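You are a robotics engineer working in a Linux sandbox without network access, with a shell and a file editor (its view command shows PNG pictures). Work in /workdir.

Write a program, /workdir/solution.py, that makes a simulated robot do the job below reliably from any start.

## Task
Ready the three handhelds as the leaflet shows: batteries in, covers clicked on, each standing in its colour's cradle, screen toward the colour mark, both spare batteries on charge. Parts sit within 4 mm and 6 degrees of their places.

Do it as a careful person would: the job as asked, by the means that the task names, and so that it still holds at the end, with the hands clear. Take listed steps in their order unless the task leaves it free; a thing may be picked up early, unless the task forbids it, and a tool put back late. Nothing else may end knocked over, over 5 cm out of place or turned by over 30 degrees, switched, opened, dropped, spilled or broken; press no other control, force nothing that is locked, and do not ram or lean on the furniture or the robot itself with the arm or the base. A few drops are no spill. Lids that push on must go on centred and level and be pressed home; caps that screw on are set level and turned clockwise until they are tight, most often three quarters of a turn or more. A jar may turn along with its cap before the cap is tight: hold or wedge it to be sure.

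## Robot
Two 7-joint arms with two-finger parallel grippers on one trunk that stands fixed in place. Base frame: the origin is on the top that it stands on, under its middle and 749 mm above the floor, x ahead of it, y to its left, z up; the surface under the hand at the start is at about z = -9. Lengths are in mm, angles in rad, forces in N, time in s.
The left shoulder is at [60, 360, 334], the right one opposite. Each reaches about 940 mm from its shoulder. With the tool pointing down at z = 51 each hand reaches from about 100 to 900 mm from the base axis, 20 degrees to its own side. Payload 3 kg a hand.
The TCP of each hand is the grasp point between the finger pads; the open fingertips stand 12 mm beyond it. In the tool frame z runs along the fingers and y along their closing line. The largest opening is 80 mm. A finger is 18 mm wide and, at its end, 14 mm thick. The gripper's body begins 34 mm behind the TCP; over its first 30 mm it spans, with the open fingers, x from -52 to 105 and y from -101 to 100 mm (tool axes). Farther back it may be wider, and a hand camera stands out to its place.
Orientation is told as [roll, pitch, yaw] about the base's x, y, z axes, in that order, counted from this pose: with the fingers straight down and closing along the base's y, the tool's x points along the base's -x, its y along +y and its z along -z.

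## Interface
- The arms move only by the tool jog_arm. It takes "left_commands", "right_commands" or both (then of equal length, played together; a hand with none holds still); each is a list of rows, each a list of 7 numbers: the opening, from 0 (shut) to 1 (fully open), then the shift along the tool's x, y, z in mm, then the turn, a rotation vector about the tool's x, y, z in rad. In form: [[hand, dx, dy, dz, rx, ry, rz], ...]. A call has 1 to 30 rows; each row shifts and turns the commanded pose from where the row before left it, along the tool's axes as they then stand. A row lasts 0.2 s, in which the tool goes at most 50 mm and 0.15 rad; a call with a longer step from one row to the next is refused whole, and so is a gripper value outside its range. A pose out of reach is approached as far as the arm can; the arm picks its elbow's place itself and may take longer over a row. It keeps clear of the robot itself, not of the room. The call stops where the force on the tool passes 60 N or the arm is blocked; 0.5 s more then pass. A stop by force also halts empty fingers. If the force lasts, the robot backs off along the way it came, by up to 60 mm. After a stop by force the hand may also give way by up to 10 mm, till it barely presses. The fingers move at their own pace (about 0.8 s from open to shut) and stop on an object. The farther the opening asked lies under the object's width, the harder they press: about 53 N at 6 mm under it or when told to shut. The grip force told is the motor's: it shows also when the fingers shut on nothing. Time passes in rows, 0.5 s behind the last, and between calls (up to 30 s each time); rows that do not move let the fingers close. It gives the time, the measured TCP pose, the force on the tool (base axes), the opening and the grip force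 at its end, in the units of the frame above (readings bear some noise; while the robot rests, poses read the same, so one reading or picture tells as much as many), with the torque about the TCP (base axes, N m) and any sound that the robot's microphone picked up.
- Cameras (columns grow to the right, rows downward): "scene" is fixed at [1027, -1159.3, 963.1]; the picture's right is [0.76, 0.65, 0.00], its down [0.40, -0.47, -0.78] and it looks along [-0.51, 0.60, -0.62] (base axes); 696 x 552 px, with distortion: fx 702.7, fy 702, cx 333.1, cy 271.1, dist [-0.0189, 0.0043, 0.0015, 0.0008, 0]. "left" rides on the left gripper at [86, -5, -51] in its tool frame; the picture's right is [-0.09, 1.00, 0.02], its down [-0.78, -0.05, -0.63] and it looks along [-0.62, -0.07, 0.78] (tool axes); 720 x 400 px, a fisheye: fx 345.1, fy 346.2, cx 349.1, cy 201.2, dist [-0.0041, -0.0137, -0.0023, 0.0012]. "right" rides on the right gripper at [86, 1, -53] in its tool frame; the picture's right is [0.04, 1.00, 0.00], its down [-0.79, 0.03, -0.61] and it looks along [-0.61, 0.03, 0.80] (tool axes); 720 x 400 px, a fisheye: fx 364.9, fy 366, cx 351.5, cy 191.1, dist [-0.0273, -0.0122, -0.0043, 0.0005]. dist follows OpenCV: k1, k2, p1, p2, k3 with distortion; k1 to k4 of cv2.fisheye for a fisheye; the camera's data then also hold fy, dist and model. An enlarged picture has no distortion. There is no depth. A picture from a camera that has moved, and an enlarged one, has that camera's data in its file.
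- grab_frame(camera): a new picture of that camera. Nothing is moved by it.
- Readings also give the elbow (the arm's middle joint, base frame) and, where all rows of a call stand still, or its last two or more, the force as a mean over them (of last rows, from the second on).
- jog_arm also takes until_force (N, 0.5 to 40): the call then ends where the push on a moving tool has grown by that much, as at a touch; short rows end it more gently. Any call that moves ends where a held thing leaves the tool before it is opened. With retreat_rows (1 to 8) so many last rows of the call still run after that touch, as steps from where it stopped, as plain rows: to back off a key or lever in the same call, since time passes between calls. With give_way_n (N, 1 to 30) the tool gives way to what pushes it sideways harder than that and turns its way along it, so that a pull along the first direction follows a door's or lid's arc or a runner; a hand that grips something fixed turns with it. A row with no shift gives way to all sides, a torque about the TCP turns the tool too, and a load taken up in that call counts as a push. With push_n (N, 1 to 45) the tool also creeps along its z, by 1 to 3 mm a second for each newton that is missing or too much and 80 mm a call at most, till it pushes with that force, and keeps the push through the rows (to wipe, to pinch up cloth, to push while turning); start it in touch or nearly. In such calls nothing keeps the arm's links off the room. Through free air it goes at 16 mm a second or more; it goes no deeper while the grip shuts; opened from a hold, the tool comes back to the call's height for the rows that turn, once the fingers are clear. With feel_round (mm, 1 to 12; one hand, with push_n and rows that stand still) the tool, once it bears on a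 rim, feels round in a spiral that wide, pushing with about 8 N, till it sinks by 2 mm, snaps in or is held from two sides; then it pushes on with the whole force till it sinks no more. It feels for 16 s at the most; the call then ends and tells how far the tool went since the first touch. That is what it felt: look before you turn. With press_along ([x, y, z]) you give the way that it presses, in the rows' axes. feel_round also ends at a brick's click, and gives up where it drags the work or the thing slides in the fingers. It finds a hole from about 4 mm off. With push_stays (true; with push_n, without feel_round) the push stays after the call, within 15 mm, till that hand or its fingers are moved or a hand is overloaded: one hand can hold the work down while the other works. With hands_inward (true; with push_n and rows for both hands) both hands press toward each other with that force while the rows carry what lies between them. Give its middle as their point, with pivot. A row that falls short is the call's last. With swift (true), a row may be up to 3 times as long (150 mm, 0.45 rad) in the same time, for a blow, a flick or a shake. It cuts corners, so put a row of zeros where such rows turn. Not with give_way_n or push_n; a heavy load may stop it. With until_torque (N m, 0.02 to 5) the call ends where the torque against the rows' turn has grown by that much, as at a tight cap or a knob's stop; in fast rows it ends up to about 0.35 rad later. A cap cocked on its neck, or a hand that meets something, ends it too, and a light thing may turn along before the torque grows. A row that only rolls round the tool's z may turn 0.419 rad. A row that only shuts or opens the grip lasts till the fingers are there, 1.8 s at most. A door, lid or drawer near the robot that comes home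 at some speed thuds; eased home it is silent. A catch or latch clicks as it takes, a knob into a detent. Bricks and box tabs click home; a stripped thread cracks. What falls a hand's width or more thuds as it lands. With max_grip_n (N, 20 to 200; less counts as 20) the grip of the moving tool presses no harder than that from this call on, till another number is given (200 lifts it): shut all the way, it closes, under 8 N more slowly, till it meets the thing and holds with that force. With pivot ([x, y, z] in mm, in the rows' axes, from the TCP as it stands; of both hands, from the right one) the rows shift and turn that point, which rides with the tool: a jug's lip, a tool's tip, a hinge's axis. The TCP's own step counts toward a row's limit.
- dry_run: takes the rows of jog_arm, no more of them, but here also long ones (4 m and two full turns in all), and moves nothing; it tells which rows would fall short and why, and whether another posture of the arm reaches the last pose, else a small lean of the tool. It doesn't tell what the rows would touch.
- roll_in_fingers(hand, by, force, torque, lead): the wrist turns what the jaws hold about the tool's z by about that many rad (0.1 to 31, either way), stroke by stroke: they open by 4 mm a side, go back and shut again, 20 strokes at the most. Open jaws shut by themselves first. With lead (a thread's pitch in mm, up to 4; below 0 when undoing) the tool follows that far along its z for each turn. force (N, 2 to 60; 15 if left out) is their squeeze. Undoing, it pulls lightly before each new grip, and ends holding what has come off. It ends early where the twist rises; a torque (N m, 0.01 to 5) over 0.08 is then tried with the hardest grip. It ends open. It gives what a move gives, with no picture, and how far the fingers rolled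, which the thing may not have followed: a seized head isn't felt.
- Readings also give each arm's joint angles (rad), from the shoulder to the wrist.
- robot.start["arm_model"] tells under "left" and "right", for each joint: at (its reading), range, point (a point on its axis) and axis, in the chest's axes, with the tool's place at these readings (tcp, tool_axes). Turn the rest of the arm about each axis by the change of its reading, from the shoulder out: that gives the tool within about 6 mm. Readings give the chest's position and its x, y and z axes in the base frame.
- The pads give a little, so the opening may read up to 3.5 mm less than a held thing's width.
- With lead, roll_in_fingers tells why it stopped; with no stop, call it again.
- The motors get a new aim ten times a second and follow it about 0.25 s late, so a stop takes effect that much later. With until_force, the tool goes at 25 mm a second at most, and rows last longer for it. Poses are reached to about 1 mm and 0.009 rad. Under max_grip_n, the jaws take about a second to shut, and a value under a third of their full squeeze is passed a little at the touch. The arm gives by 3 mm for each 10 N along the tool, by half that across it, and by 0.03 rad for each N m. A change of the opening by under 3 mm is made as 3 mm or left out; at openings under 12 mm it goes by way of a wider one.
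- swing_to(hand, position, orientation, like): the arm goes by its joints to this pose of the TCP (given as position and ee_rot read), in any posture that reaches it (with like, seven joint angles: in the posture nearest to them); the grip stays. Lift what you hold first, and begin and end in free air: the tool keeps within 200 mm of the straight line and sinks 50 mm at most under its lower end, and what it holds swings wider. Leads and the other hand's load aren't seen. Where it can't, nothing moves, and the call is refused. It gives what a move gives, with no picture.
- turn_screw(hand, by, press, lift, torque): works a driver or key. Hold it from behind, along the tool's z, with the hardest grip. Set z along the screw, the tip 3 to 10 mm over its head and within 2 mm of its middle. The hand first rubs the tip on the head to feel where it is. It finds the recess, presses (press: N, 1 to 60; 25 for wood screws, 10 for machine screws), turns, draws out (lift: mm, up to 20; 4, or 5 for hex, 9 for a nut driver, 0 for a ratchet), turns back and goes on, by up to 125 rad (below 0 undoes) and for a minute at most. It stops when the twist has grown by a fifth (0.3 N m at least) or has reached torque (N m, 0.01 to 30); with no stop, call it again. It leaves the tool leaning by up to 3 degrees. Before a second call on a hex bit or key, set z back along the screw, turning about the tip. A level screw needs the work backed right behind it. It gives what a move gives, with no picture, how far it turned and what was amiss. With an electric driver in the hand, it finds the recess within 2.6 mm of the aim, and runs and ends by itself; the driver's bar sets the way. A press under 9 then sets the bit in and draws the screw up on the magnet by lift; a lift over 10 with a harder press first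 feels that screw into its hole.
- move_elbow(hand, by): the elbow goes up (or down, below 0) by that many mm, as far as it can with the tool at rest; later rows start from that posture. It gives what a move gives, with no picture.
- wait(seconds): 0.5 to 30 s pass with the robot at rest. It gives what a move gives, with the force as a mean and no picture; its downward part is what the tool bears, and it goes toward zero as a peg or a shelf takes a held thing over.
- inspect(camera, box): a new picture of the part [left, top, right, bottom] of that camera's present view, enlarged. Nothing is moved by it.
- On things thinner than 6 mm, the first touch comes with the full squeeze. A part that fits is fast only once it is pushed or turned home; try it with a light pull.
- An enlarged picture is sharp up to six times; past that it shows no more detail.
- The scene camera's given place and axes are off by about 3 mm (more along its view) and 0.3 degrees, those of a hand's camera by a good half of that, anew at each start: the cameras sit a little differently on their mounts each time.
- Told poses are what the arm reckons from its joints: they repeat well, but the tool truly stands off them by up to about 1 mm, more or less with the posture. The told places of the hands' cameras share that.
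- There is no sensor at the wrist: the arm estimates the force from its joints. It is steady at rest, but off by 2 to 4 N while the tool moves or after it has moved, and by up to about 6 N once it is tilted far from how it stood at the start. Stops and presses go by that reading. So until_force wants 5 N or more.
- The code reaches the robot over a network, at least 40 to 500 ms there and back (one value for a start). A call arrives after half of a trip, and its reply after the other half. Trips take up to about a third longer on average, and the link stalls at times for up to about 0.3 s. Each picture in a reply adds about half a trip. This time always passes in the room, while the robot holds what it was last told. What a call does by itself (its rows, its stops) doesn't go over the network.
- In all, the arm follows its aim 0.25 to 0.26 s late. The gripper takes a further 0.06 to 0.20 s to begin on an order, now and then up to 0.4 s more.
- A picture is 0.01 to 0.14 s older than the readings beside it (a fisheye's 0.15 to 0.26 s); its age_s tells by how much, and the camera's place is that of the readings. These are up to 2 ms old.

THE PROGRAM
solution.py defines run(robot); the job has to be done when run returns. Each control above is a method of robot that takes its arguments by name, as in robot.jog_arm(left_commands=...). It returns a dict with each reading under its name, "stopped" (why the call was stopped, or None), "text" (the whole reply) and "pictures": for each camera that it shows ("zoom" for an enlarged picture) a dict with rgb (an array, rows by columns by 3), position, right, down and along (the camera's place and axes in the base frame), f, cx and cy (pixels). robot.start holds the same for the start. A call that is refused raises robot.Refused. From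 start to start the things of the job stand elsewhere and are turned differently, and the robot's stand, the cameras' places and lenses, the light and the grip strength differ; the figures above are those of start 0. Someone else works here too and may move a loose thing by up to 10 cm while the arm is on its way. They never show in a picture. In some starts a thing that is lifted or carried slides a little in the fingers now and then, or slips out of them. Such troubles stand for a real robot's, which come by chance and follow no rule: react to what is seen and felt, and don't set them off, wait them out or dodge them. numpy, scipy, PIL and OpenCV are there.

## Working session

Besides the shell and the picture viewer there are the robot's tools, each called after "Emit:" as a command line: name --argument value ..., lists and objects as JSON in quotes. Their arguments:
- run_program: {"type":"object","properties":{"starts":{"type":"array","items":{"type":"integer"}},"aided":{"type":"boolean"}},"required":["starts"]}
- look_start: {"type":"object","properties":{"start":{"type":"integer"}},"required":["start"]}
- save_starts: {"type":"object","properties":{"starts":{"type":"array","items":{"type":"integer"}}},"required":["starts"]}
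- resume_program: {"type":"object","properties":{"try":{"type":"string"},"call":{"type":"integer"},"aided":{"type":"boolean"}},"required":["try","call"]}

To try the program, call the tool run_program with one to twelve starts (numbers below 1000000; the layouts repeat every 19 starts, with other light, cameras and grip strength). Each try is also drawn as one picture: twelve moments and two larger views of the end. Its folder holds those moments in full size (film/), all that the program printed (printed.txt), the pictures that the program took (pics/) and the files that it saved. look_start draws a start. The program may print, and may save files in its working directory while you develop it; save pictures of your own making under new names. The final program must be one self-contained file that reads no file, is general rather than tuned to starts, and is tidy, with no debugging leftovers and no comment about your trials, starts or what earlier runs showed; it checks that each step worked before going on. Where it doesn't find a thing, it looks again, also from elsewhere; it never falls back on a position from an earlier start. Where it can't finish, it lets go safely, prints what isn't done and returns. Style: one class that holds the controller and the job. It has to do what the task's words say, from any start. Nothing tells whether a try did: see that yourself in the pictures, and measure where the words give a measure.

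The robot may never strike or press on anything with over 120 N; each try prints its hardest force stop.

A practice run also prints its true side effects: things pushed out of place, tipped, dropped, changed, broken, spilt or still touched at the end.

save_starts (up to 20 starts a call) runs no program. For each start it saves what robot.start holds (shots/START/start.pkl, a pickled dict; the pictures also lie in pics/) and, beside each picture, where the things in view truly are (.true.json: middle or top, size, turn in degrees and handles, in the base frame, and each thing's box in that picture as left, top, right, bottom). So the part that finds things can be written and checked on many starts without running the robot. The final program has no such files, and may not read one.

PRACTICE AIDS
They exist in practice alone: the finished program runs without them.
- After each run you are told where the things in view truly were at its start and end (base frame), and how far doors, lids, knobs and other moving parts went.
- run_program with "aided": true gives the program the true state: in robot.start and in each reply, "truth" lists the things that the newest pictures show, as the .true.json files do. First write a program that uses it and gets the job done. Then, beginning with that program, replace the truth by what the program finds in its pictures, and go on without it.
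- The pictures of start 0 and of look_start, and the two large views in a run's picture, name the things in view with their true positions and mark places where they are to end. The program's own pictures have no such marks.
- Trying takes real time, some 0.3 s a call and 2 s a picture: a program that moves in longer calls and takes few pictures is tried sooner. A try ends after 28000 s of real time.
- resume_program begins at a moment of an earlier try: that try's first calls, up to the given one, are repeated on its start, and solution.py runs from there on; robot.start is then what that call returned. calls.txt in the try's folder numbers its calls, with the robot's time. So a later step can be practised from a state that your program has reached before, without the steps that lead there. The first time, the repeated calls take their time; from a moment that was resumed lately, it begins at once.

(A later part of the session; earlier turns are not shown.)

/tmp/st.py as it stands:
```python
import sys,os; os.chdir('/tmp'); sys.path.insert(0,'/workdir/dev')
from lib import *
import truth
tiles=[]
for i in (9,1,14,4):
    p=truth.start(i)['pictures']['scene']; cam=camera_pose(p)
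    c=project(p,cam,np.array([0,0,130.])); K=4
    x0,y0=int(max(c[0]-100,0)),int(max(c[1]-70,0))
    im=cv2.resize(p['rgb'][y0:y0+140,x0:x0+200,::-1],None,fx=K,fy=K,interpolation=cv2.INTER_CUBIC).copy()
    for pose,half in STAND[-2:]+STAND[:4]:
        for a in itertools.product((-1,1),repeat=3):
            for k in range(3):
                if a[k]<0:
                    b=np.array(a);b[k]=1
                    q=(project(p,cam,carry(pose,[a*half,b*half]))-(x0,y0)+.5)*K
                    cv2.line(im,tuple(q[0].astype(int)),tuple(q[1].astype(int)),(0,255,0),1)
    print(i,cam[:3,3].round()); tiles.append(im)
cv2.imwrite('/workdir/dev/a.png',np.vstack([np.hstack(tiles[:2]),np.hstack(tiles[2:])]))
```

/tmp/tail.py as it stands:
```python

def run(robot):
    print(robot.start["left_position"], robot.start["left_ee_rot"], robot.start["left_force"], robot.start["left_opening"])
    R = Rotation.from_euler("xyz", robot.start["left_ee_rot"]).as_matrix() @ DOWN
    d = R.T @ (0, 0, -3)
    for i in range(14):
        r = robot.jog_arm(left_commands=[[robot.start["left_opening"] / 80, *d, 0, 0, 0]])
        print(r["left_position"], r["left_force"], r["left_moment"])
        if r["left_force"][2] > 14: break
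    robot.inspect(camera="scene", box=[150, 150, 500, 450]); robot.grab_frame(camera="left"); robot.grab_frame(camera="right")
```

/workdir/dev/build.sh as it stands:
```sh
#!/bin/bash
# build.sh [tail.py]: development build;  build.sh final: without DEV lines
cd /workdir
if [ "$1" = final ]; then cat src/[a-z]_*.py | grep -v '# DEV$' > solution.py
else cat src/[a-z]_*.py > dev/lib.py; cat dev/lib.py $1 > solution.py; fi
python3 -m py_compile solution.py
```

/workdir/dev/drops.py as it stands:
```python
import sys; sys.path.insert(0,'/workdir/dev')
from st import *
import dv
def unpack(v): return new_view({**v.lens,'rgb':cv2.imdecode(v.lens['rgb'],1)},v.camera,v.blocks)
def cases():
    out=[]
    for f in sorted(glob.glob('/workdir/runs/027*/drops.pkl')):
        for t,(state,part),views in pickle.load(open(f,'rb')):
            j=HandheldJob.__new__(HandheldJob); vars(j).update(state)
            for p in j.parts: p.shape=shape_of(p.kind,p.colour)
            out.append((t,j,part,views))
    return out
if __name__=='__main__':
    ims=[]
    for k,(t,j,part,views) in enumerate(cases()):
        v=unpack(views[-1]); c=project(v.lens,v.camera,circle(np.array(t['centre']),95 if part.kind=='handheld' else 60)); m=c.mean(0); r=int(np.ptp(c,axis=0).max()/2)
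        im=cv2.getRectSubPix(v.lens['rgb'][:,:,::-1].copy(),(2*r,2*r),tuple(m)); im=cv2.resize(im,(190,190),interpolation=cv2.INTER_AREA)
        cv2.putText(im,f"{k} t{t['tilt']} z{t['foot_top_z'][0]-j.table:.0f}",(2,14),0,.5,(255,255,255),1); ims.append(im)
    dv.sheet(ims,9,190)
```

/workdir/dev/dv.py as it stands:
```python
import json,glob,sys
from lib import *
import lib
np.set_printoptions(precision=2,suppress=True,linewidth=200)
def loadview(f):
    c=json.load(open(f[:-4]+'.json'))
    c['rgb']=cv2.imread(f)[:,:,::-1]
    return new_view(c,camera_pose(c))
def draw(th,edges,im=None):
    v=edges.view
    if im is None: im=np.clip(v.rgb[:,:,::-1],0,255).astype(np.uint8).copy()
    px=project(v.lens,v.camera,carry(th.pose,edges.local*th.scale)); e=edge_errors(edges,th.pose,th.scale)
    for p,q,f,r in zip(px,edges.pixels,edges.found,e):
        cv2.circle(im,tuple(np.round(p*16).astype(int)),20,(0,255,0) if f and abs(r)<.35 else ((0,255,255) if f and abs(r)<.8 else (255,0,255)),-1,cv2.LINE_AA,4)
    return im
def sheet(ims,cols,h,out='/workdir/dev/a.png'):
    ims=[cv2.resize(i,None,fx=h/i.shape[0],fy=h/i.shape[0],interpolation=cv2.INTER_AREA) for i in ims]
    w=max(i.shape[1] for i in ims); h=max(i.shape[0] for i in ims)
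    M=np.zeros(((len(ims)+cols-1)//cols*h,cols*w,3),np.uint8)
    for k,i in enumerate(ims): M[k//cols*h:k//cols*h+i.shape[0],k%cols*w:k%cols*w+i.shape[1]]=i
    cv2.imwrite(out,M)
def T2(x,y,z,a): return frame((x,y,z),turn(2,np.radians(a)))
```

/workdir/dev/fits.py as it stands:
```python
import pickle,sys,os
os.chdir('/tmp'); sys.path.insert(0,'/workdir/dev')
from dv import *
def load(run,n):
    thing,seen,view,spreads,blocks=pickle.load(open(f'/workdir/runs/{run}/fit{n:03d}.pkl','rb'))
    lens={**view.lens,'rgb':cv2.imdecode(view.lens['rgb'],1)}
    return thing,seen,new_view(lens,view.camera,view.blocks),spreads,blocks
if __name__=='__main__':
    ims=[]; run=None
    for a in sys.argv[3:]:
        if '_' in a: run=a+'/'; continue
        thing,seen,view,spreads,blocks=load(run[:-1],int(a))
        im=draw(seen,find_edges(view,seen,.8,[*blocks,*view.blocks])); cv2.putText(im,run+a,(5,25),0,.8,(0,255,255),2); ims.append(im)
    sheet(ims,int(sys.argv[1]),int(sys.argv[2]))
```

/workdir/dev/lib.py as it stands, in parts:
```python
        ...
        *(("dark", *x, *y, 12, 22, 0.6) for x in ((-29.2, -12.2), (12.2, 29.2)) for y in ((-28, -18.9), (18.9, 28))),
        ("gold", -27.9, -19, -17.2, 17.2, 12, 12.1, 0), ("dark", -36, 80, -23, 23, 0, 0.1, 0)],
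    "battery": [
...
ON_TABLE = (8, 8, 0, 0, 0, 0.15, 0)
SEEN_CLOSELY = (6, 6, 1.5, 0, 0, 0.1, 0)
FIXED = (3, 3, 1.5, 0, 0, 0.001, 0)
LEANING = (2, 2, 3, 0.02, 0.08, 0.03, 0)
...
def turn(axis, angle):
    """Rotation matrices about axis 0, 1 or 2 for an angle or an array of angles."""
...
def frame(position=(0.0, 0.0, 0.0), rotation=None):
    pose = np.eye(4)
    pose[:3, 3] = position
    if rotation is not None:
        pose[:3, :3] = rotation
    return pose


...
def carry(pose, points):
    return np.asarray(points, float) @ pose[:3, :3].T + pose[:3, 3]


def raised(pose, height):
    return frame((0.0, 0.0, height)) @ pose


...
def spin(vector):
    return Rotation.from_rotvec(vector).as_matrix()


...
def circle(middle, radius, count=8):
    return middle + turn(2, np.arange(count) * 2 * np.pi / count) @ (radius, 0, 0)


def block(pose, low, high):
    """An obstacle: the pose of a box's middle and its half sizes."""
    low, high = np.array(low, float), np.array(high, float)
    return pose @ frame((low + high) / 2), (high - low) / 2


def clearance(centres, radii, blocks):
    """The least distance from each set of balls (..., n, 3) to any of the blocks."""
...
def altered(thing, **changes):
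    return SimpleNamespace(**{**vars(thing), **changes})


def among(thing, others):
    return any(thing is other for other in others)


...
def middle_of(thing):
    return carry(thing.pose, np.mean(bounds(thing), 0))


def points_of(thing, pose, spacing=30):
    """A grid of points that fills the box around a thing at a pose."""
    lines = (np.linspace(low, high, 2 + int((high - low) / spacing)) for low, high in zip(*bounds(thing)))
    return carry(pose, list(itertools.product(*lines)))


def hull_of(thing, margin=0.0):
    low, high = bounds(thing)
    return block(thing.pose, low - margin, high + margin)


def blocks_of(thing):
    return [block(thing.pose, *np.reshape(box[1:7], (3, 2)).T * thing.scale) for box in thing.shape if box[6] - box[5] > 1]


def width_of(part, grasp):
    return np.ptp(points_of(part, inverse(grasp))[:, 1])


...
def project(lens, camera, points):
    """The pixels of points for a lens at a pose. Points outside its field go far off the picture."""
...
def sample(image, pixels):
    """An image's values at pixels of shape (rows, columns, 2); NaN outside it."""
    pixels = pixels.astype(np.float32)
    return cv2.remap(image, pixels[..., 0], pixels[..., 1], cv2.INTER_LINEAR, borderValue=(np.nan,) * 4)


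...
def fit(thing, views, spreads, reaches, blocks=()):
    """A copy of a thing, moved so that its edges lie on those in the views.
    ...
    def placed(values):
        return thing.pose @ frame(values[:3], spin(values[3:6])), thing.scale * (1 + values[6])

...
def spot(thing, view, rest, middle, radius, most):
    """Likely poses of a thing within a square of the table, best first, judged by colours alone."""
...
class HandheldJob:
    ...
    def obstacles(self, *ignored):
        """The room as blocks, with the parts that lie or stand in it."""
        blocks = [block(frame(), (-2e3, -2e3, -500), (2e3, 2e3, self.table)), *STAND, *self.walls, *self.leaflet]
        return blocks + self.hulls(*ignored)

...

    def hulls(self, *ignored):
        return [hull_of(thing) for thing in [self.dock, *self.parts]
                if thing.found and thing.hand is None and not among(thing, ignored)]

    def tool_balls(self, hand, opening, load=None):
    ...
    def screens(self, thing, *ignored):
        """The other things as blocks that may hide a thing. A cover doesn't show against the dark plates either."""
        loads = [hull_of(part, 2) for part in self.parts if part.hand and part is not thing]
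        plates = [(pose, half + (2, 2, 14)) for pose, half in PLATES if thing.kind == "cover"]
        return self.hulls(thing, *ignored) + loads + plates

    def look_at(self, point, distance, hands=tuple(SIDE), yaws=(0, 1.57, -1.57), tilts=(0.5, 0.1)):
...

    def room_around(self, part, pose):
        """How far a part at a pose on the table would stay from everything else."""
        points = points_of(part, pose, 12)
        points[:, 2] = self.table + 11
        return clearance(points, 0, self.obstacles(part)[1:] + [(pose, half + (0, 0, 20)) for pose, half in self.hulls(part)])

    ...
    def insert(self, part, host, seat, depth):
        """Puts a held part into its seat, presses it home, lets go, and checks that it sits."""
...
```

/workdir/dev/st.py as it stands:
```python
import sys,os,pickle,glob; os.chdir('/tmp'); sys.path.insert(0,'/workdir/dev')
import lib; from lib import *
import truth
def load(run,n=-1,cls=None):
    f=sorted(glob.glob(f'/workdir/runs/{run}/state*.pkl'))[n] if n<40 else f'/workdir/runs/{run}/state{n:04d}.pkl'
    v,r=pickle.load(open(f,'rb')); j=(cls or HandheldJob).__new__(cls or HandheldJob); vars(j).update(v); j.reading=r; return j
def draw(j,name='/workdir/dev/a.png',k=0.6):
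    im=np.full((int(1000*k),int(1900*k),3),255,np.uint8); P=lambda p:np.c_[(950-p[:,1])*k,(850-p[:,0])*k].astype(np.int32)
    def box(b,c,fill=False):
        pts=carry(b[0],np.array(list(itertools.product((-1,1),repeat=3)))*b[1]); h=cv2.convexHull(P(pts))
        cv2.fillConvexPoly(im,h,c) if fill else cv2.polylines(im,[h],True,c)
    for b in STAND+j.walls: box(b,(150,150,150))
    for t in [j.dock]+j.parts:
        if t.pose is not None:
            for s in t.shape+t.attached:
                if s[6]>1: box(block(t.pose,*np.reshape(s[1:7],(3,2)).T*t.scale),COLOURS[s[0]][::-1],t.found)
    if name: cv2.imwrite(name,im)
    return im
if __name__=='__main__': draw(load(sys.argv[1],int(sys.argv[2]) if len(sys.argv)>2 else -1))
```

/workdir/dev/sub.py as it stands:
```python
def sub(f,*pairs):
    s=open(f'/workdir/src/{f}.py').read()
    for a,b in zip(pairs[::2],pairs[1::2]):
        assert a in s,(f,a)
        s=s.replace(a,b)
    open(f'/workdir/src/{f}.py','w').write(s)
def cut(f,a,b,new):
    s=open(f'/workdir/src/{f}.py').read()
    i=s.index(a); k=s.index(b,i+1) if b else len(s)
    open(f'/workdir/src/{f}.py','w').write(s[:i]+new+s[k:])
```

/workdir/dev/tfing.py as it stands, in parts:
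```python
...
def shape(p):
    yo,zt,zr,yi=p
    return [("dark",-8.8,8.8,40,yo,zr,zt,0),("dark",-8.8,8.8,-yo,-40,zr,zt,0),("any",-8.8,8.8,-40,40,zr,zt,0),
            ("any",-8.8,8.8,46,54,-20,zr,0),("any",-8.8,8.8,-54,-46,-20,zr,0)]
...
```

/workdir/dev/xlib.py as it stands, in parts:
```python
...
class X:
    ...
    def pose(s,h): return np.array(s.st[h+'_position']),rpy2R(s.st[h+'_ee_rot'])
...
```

View /workdir/dev/a.png

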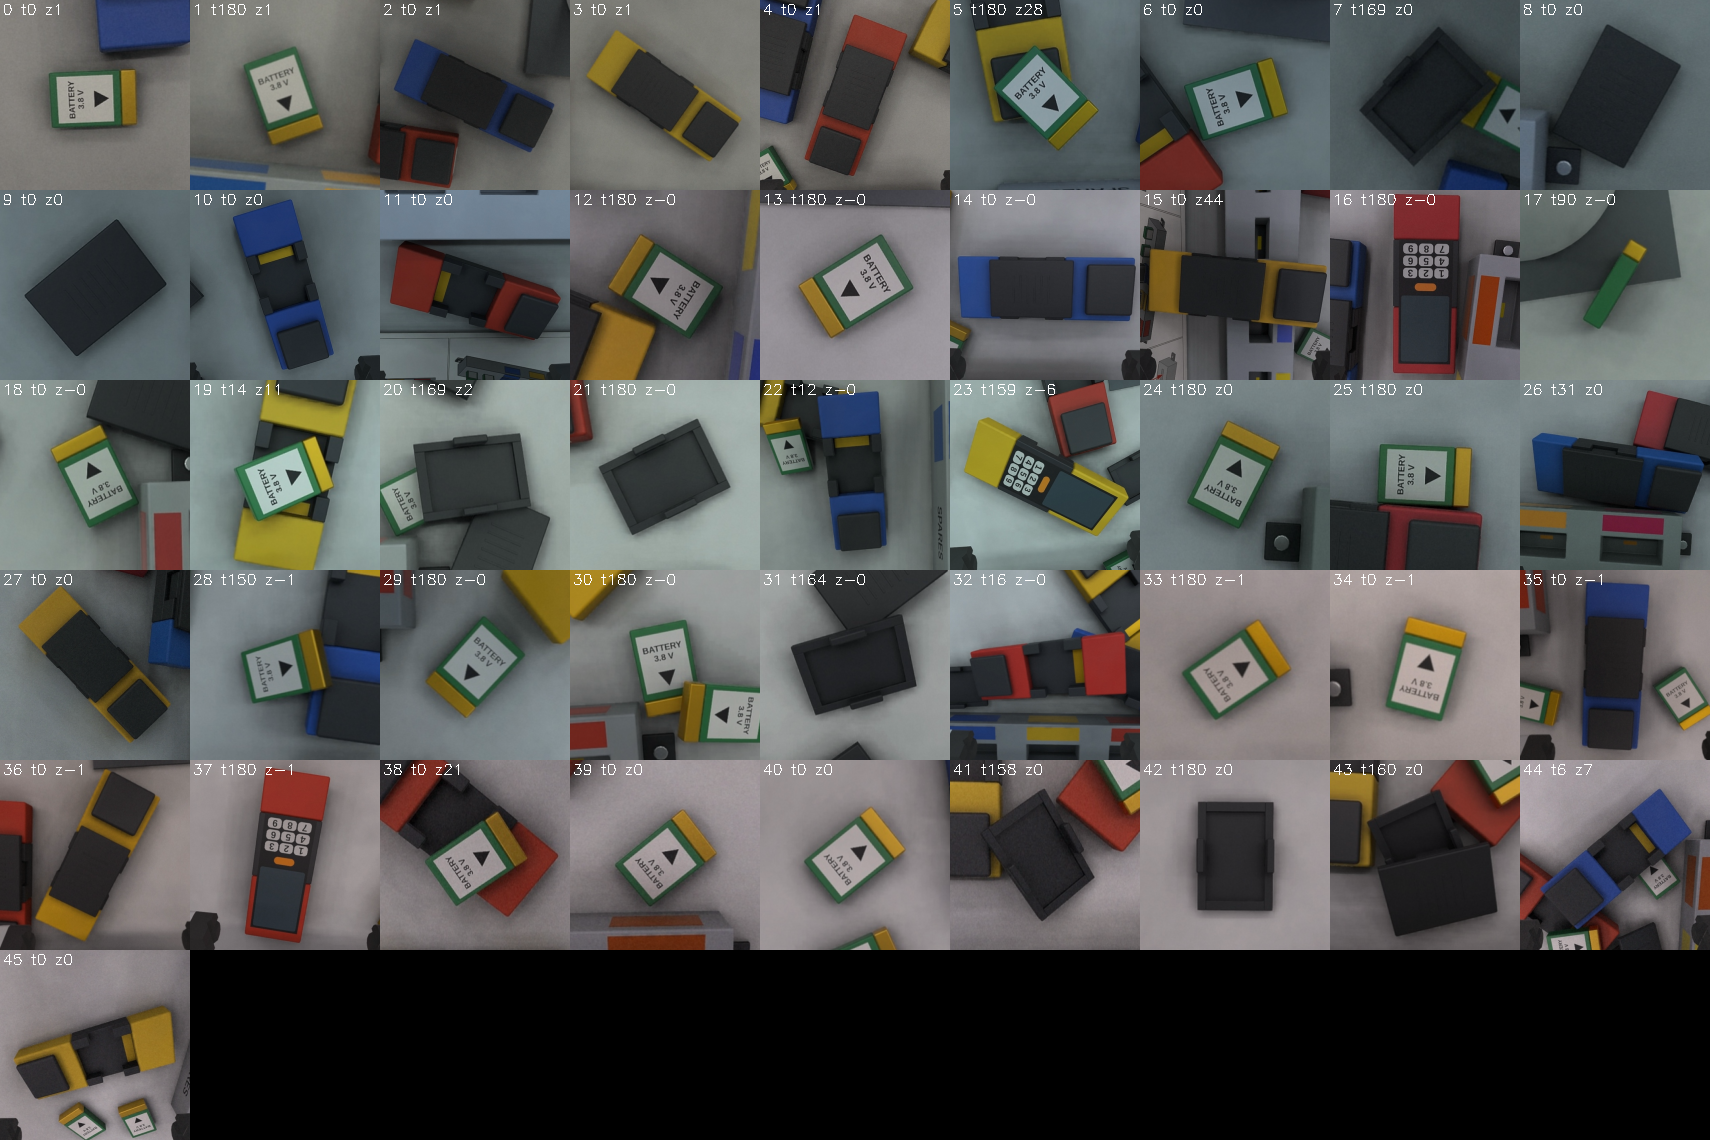

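```bash
cd /workdir && cat > /tmp/t.py <<'EOF'
import sys; sys.path.insert(0,'/workdir/dev')
from drops import *
import fits
C=cases(); ims=[]
def ortho(v,pose,s,xs,ys,k=6):
    X,Y=np.meshgrid(np.arange(*xs,1/k),np.arange(*ys,1/k))
    im=np.nan_to_num(sample(v.lens['rgb'].astype(np.float32),project(v.lens,v.camera,carry(pose,np.dstack([X,Y,0*X])*s))))[:,:,::-1].astype(np.uint8).copy()
    for x in range(xs[0],xs[1],10): cv2.line(im,((x-xs[0])*k,0),((x-xs[0])*k,999),(0,255,0),1); cv2.putText(im,str(x),((x-xs[0])*k+2,12),0,.4,(255,255,255))
    for y in range(ys[0],ys[1],10): cv2.line(im,(0,(y-ys[0])*k),(1999,(y-ys[0])*k),(0,255,0),1); cv2.putText(im,str(y),(2,(y-ys[0])*k+24),0,.4,(255,255,255))
    return im
t,j,part,views=C[37]; v=unpack(views[-1])
part.shape=part.shape[:-1]
best=max((fit(altered(part,pose=frame((*t['centre'][:2],j.table+27.6*part.scale),turn(2,np.radians(t['yaw']+a))@turn(0,np.pi))@frame((-11.5,0,0))),[v],(5,5,3,0,0,.1,0),(5,3,2,1)) for a in (90,-90)),key=lambda f:f.support)
print(best.support,best.pose[2,3]-j.table); ims.append(ortho(v,best.pose,best.scale,(-70,100),(-30,30)))
thing,seen,view,_,_=fits.load('025_start42',68)
ims.append(ortho(view,seen.pose@frame((89.2*seen.scale,0,0),np.array([[0,0,1],[1,0,0],[0,1,0]])),seen.scale,(-40,40),(-20,40)))
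cv2.imwrite('/workdir/dev/a.png',np.hstack(ims))
EOF
python3 /tmp/t.py
```

```text
0.9096385542168675 28.210512513612276
```

View /workdir/dev/a.png

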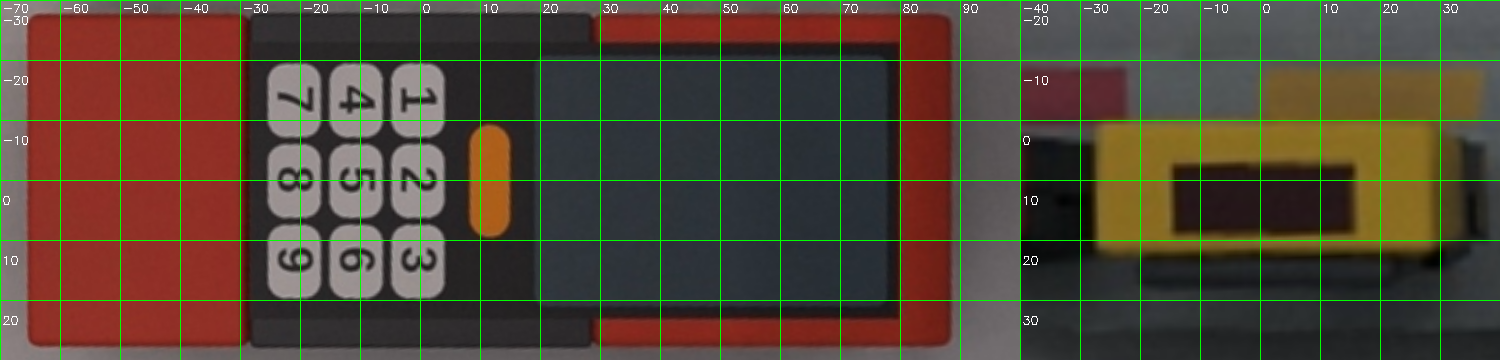

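```bash
cd /workdir && cat > /tmp/e.py <<'EOF'
exec(open('dev/sub.py').read())
sub('c_shapes',''' ("dark", -36, 80, -23, 23, 0, 0.1, 0)],''',''' ("dark", 89.2, 89.25, -15.2, 15.2, 7.2, 19, 0),
        ("dark", -29, 80.3, -23.1, 23.1, 0.05, 0.1, 0), ("white", -25.6, 4.2, -19.6, 19.6, 0, 0.05, 0)],''',
'''FIXED = (''','''TUMBLED = (10, 10, 10, 0.2, 0.2, 0.2, 0)
FIXED = (''')
sub('e_things','''    return [block(thing.pose, *np.reshape(box[1:7], (3, 2)).T * thing.scale) for box in thing.shape if box[6] - box[5] > 1]
''','''    boxes = [np.reshape(box[1:7], (3, 2)).T * thing.scale for box in thing.shape + thing.attached]
    return [block(thing.pose, low, high) for low, high in boxes if min(high - low) > 1]


def rests(part):
    """Poses in which a part can rest at the origin: flat, on a side, upside down and on its foot."""
    quarters = {"battery": 2, "cover": 3, "handheld": 4}[part.kind]  # the others look the same
    poses = [frame(rotation=rotation) for rotation in (*turn(0, np.arange(quarters) * np.pi / 2), turn(1, -np.pi / 2))]
    return [raised(pose, -points_of(part, pose)[:, 2].min()) for pose in poses]
''')
sub('g_look','''        return self.hulls(thing, *ignored) + loads + plates
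''','''        return [piece for other in self.placed(thing, *ignored) for piece in blocks_of(other)] + loads + plates
''','''    def room_around''','''    def sightings(self, part, view, middle, radius):
        """Fits of a part that may lie on any face and on top of anything, the likeliest first."""
        blocks, eye, fits = self.screens(part), view.camera[:3, 3], []
        solids = self.obstacles()[:1] + [piece for other in self.placed(part) for piece in blocks_of(other)]
        for rest in rests(part):
            for pose in spot(part, view, raised(rest, self.table), middle, radius, 4):
                seen = fit(altered(part, pose=pose), [view], upended(ON_TABLE, pose), (8, 5, 3, 1.5), blocks)
                fits.append(altered(seen, resting=True))
                ray = eye - middle_of(altered(part, pose=pose))
                for height in (6, 20, 40) if abs(rest[2, 2]) > 0.5 else ():
                    guess = altered(part, pose=frame(ray * height / ray[2]) @ pose)
                    fits.append(altered(fit(guess, [view], TUMBLED, (10, 7, 5, 3, 2, 1), blocks), resting=False))
        fits = [seen for seen in fits if seen.coverage > 0.4 and clearance(np.array([pose[:3, 3] for pose, _ in blocks_of(seen)]), 0, solids) > 1]
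        return sorted(fits, key=lambda seen: -seen.support - 0.1 * seen.coverage - 0.04 * seen.resting)

    def room_around''')
sub('f_arm','''    def hulls(self, *ignored):
        return [hull_of(thing) for thing in [self.dock, *self.parts]
                if thing.found and thing.hand is None and not among(thing, ignored)]
''','''    def placed(self, *ignored):
        return [thing for thing in [self.dock, *self.parts] if thing.found and not thing.hand and not among(thing, ignored)]

    def hulls(self, *ignored):
        return [hull_of(thing) for thing in self.placed(*ignored)]
''')
sub('e_things','''def width_of''','''def upended(spreads, pose):
    """The spreads of a flat thing for one that rests at a pose, on any face."""
    axes = np.argsort(np.abs(pose[2, :3]).argsort())
    return np.array(spreads)[[*axes, *axes + 3, 6]]


def width_of''')
EOF
python3 /tmp/e.py; dev/build.sh; cat > dev/tdrop.py <<'EOF'
import sys,os,time; sys.path.insert(0,'/workdir/dev')
os.environ['OMP_NUM_THREADS']=os.environ['OPENBLAS_NUM_THREADS']='1'
from drops import *
from multiprocessing import Pool
C=cases(); which=int(sys.argv[1])
def one(k):
    t,j,part,views=C[k]; v=unpack(views[min(which,len(views)-1)]); t0=time.time()
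    mid,r=(np.array(t['centre']),40) if which==2 else (middle_of(part),260)
    F=j.sightings(part,v,mid,r)
    def d(f):
        tilt=np.degrees(np.arccos(np.clip(f.pose[2,2],-1,1))); e=abs(tilt-t['tilt'])
        if part.kind=='battery': e=min(e,abs(180-tilt-t['tilt']))
        return np.linalg.norm(middle_of(f)-t['centre']),e
    show=lambda f:f"[d{d(f)[0]:.0f} a{d(f)[1]:.0f} s{f.support:.2f} c{f.coverage:.2f}{' R'*f.resting}]"
    ok=lambda f:(d(f)[0]<4.5 and d(f)[1]<5) if which==2 else d(f)[0]<35
    rest=t['tilt']%90==0 and t['foot_top_z'][0]-j.table<3
    if F and ok(F[0]) and (which<2 or F[0].resting==rest): return True,f"{k}:{F[0].support:.2f}",time.time()-t0
    return False,f"{k} {part.kind} t{t['tilt']} "+' '.join(map(show,F[:2]))+' ok:'+' '.join(map(show,[f for f in F if ok(f)][:1])),time.time()-t0
with Pool(2) as p: R=p.map(one,list(map(int,sys.argv[2:])) or range(len(C)),1)
print(' '.join(r[1] for r in R if r[0])); print('\n'.join(r[1] for r in R if not r[0])); print('time',np.mean([r[2] for r in R]).round(1),max(r[2] for r in R))
EOF
python3 dev/tdrop.py 2
```

```text
0:0.88 1:1.00 2:0.98 3:1.00 4:1.00 5:0.73 6:1.00 7:0.83 8:0.93 9:1.00 10:0.92 11:0.93 12:0.87 13:1.00 14:0.99 16:0.91 17:0.75 18:1.00 19:0.75 21:1.00 22:0.93 23:0.97 24:0.91 27:0.99 29:1.00 32:0.87 34:1.00 35:1.00 36:1.00 37:0.97 38:0.73 40:0.98 42:1.00 44:0.84
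15 handheld t0 [d24 a0 s0.46 c1.00] [d24 a0 s0.46 c1.00] ok:
20 cover t169 [d9 a10 s0.91 c0.99] [d8 a9 s0.88 c0.97] ok:
25 battery t180 [d4 a8 s0.88 c0.96] [d1 a0 s0.78 c1.00 R] ok:[d1 a0 s0.78 c1.00 R]
26 handheld t31 [d6 a19 s0.48 c1.00] [d2 a24 s0.38 c0.88] ok:
28 battery t150 [d6 a28 s0.63 c1.00] [d5 a26 s0.63 c1.00] ok:
30 battery t180 [d47 a17 s0.95 c1.00] [d1 a0 s0.88 c1.00 R] ok:[d1 a0 s0.88 c1.00 R]
31 cover t164 [d43 a12 s0.38 c1.00] [d43 a160 s0.37 c1.00] ok:
33 battery t180 [d3 a3 s0.98 c1.00] [d3 a3 s0.98 c1.00] ok:[d3 a3 s0.98 c1.00]
39 battery t0 [d3 a4 s0.99 c1.00] [d2 a5 s0.98 c1.00] ok:[d3 a4 s0.99 c1.00]
41 cover t158 [d9 a8 s0.80 c0.79] [d8 a9 s0.77 c0.79] ok:
43 cover t160 [d23 a139 s0.71 c1.00] [d22 a143 s0.69 c1.00] ok:
45 handheld t0 [d1 a1 s0.92 c1.00] [d1 a1 s0.92 c1.00] ok:[d1 a1 s0.92 c1.00]
time 1.4 4.133817434310913
```

```bash
cd /workdir && cat > /tmp/e.py <<'EOF'
exec(open('dev/sub.py').read())
cut('g_look','    def sightings','    def room_around','''    def sightings(self, part, view, middle, radius):
        """Fits of a part that may lie on any face, and aslant on top of anything; the likeliest first."""
        blocks, fits = self.screens(part), []
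        solids = self.obstacles()[:1] + [piece for other in self.placed(part) for piece in blocks_of(other)]

        def add(pose, resting):
            spreads = upended(ON_TABLE, pose) if resting else TUMBLED
            seen = fit(altered(part, pose=pose, resting=resting), [view], spreads, (10, 7, 5, 3, 2, 1), blocks)
            if seen.coverage > 0.4 and clearance(np.array([pose[:3, 3] for pose, _ in blocks_of(seen)]), 0, solids) > 1:
                fits.append(seen)
                fits.sort(key=lambda seen: -seen.support - 0.1 * seen.coverage - 0.11 * seen.resting)

        for rest in rests(part):
            for pose in spot(part, view, raised(rest, self.table), middle, radius, 4):
                add(pose, True)
            for height in (10, 35) if abs(rest[2, 2]) > 0.5 else ():
                for pose in spot(part, view, raised(rest, self.table + height), middle, radius, 4):
                    add(pose, False)
        for seen, tilt in itertools.product([seen for seen in fits if not seen.resting][:3], circle(0, 0.4, 4)):
            add(seen.pose @ frame(rotation=spin(tilt)), False)
        return fits

''')
EOF
python3 /tmp/e.py; dev/build.sh; python3 dev/tdrop.py 2;  python3 dev/tdrop.py 1; python3 dev/tdrop.py 0
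```

```text
0:0.88 1:1.00 2:0.98 3:0.99 4:1.00 6:1.00 7:0.85 8:0.92 9:1.00 10:0.92 11:0.94 12:0.85 13:1.00 14:0.99 15:0.94 16:0.91 17:0.72 18:1.00 19:0.75 21:1.00 22:0.93 23:0.97 24:0.90 26:0.82 27:0.99 28:0.97 29:1.00 30:0.88 32:0.88 33:0.91 34:1.00 35:1.00 36:1.00 37:0.97 38:0.74 39:0.90 40:0.96 41:0.81 42:1.00 44:0.84 45:0.89
5 battery t180 [d2 a11 s0.76 c1.00] [d2 a11 s0.76 c1.00] ok:[d1 a1 s0.73 c1.00]
20 cover t169 [d9 a10 s0.90 c0.99] [d9 a10 s0.89 c0.99] ok:
25 battery t180 [d4 a8 s0.88 c0.96] [d1 a0 s0.76 c1.00 R] ok:[d1 a0 s0.76 c1.00 R]
31 cover t164 [d51 a147 s0.49 c1.00] [d48 a147 s0.44 c1.00] ok:
43 cover t160 [d25 a132 s0.86 c1.00] [d28 a8 s0.85 c1.00] ok:
time 2.2 4.794894456863403
0:0.96 1:0.89 2:0.92 3:0.99 4:0.98 5:0.65 6:0.80 8:0.89 9:0.99 10:0.84 11:0.93 12:0.84 13:0.94 14:0.90 15:0.94 16:0.82 18:0.91 20:0.89 21:1.00 22:0.88 23:0.97 24:0.93 25:0.86 26:0.50 27:0.98 28:0.86 29:0.86 30:0.84 31:0.86 32:0.90 33:0.83 34:0.97 35:0.90 36:0.98 37:0.97 39:0.88 42:1.00 44:0.91 45:0.90
7 cover t169 [d371 a166 s0.89 c1.00] [d371 a166 s0.89 c1.00] ok:
17 battery t90 [d193 a88 s1.00 c1.00] [d225 a88 s0.98 c1.00] ok:[d2 a0 s0.75 c1.00 R]
19 battery t14 [d222 a14 s0.94 c0.43 R] [d220 a13 s0.95 c0.43] ok:[d3 a3 s0.68 c0.93]
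38 battery t0 [d285 a6 s0.75 c1.00] [d286 a6 s0.75 c1.00] ok:[d2 a3 s0.72 c0.89]
40 battery t0 [d71 a4 s0.98 c0.90] [d1 a0 s0.76 c1.00 R] ok:[d1 a0 s0.76 c1.00 R]
41 cover t158 [d276 a151 s0.95 c0.64] [d277 a150 s0.91 c0.60] ok:
43 cover t160 [d285 a160 s0.75 c0.48 R] [d22 a144 s0.73 c0.99] ok:[d22 a144 s0.73 c0.99]
time 3.6 7.142896413803101
6:0.79 9:0.99 10:0.93 11:0.94 12:0.91 13:0.98 14:0.98 15:0.90 16:0.78 22:0.90 23:0.99 24:0.84 25:0.84 26:0.47 27:0.83 31:0.88 34:1.00 35:0.75 36:0.85 37:0.97 39:0.95 42:1.00 44:1.00 45:0.92
0 battery t0 [d43 a90 s0.12 c0.49 R] [d514 a90 s0.04 c1.00 R] ok:
1 battery t180  ok:
2 handheld t0  ok:
3 handheld t0  ok:
4 handheld t0 [d95 a180 s0.11 c1.00 R] [d92 a19 s0.21 c1.00] ok:
5 battery t180 [d181 a2 s0.99 c1.00] [d181 a1 s0.99 c1.00] ok:[d4 a1 s0.86 c1.00]
7 cover t169 [d44 a10 s0.94 c0.68] [d45 a9 s0.92 c0.68] ok:[d9 a7 s0.88 c0.69]
8 cover t0 [d223 a0 s0.93 c0.54 R] [d233 a20 s0.98 c0.41] ok:
17 battery t90 [d131 a90 s1.00 c1.00] [d195 a88 s0.99 c1.00] ok:[d7 a0 s0.53 c1.00 R]
18 battery t0 [d46 a90 s0.00 c0.65 R] [d47 a90 s0.00 c0.42 R] ok:
19 battery t14 [d308 a12 s0.98 c1.00] [d311 a12 s0.97 c1.00] ok:[d6 a3 s0.68 c0.88]
20 cover t169 [d101 a164 s0.94 c1.00] [d228 a12 s0.86 c0.55] ok:[d1 a0 s0.70 c0.95]
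21 cover t180 [d129 a23 s0.89 c0.53] [d127 a1 s0.80 c0.62] ok:
28 battery t150 [d99 a28 s1.00 c1.00] [d99 a29 s1.00 c1.00] ok:[d10 a19 s0.62 c0.89]
29 battery t180  ok:
30 battery t180 [d45 a16 s0.97 c0.58] [d45 a17 s0.97 c0.58] ok:
32 handheld t16 [d83 a74 s0.12 c0.48 R] [d239 a74 s0.02 c0.71 R] ok:
33 battery t180 [d121 a1 s1.00 c1.00] [d126 a90 s0.24 c1.00 R] ok:
38 battery t0  ok:
40 battery t0 [d291 a0 s0.71 c0.99] [d292 a0 s0.71 c0.99] ok:
41 cover t158 [d289 a152 s1.00 c0.66] [d295 a14 s0.82 c1.00] ok:
43 cover t160 [d264 a153 s0.76 c0.61] [d264 a151 s0.74 c0.62] ok:
time 3.0 6.946779727935791
```

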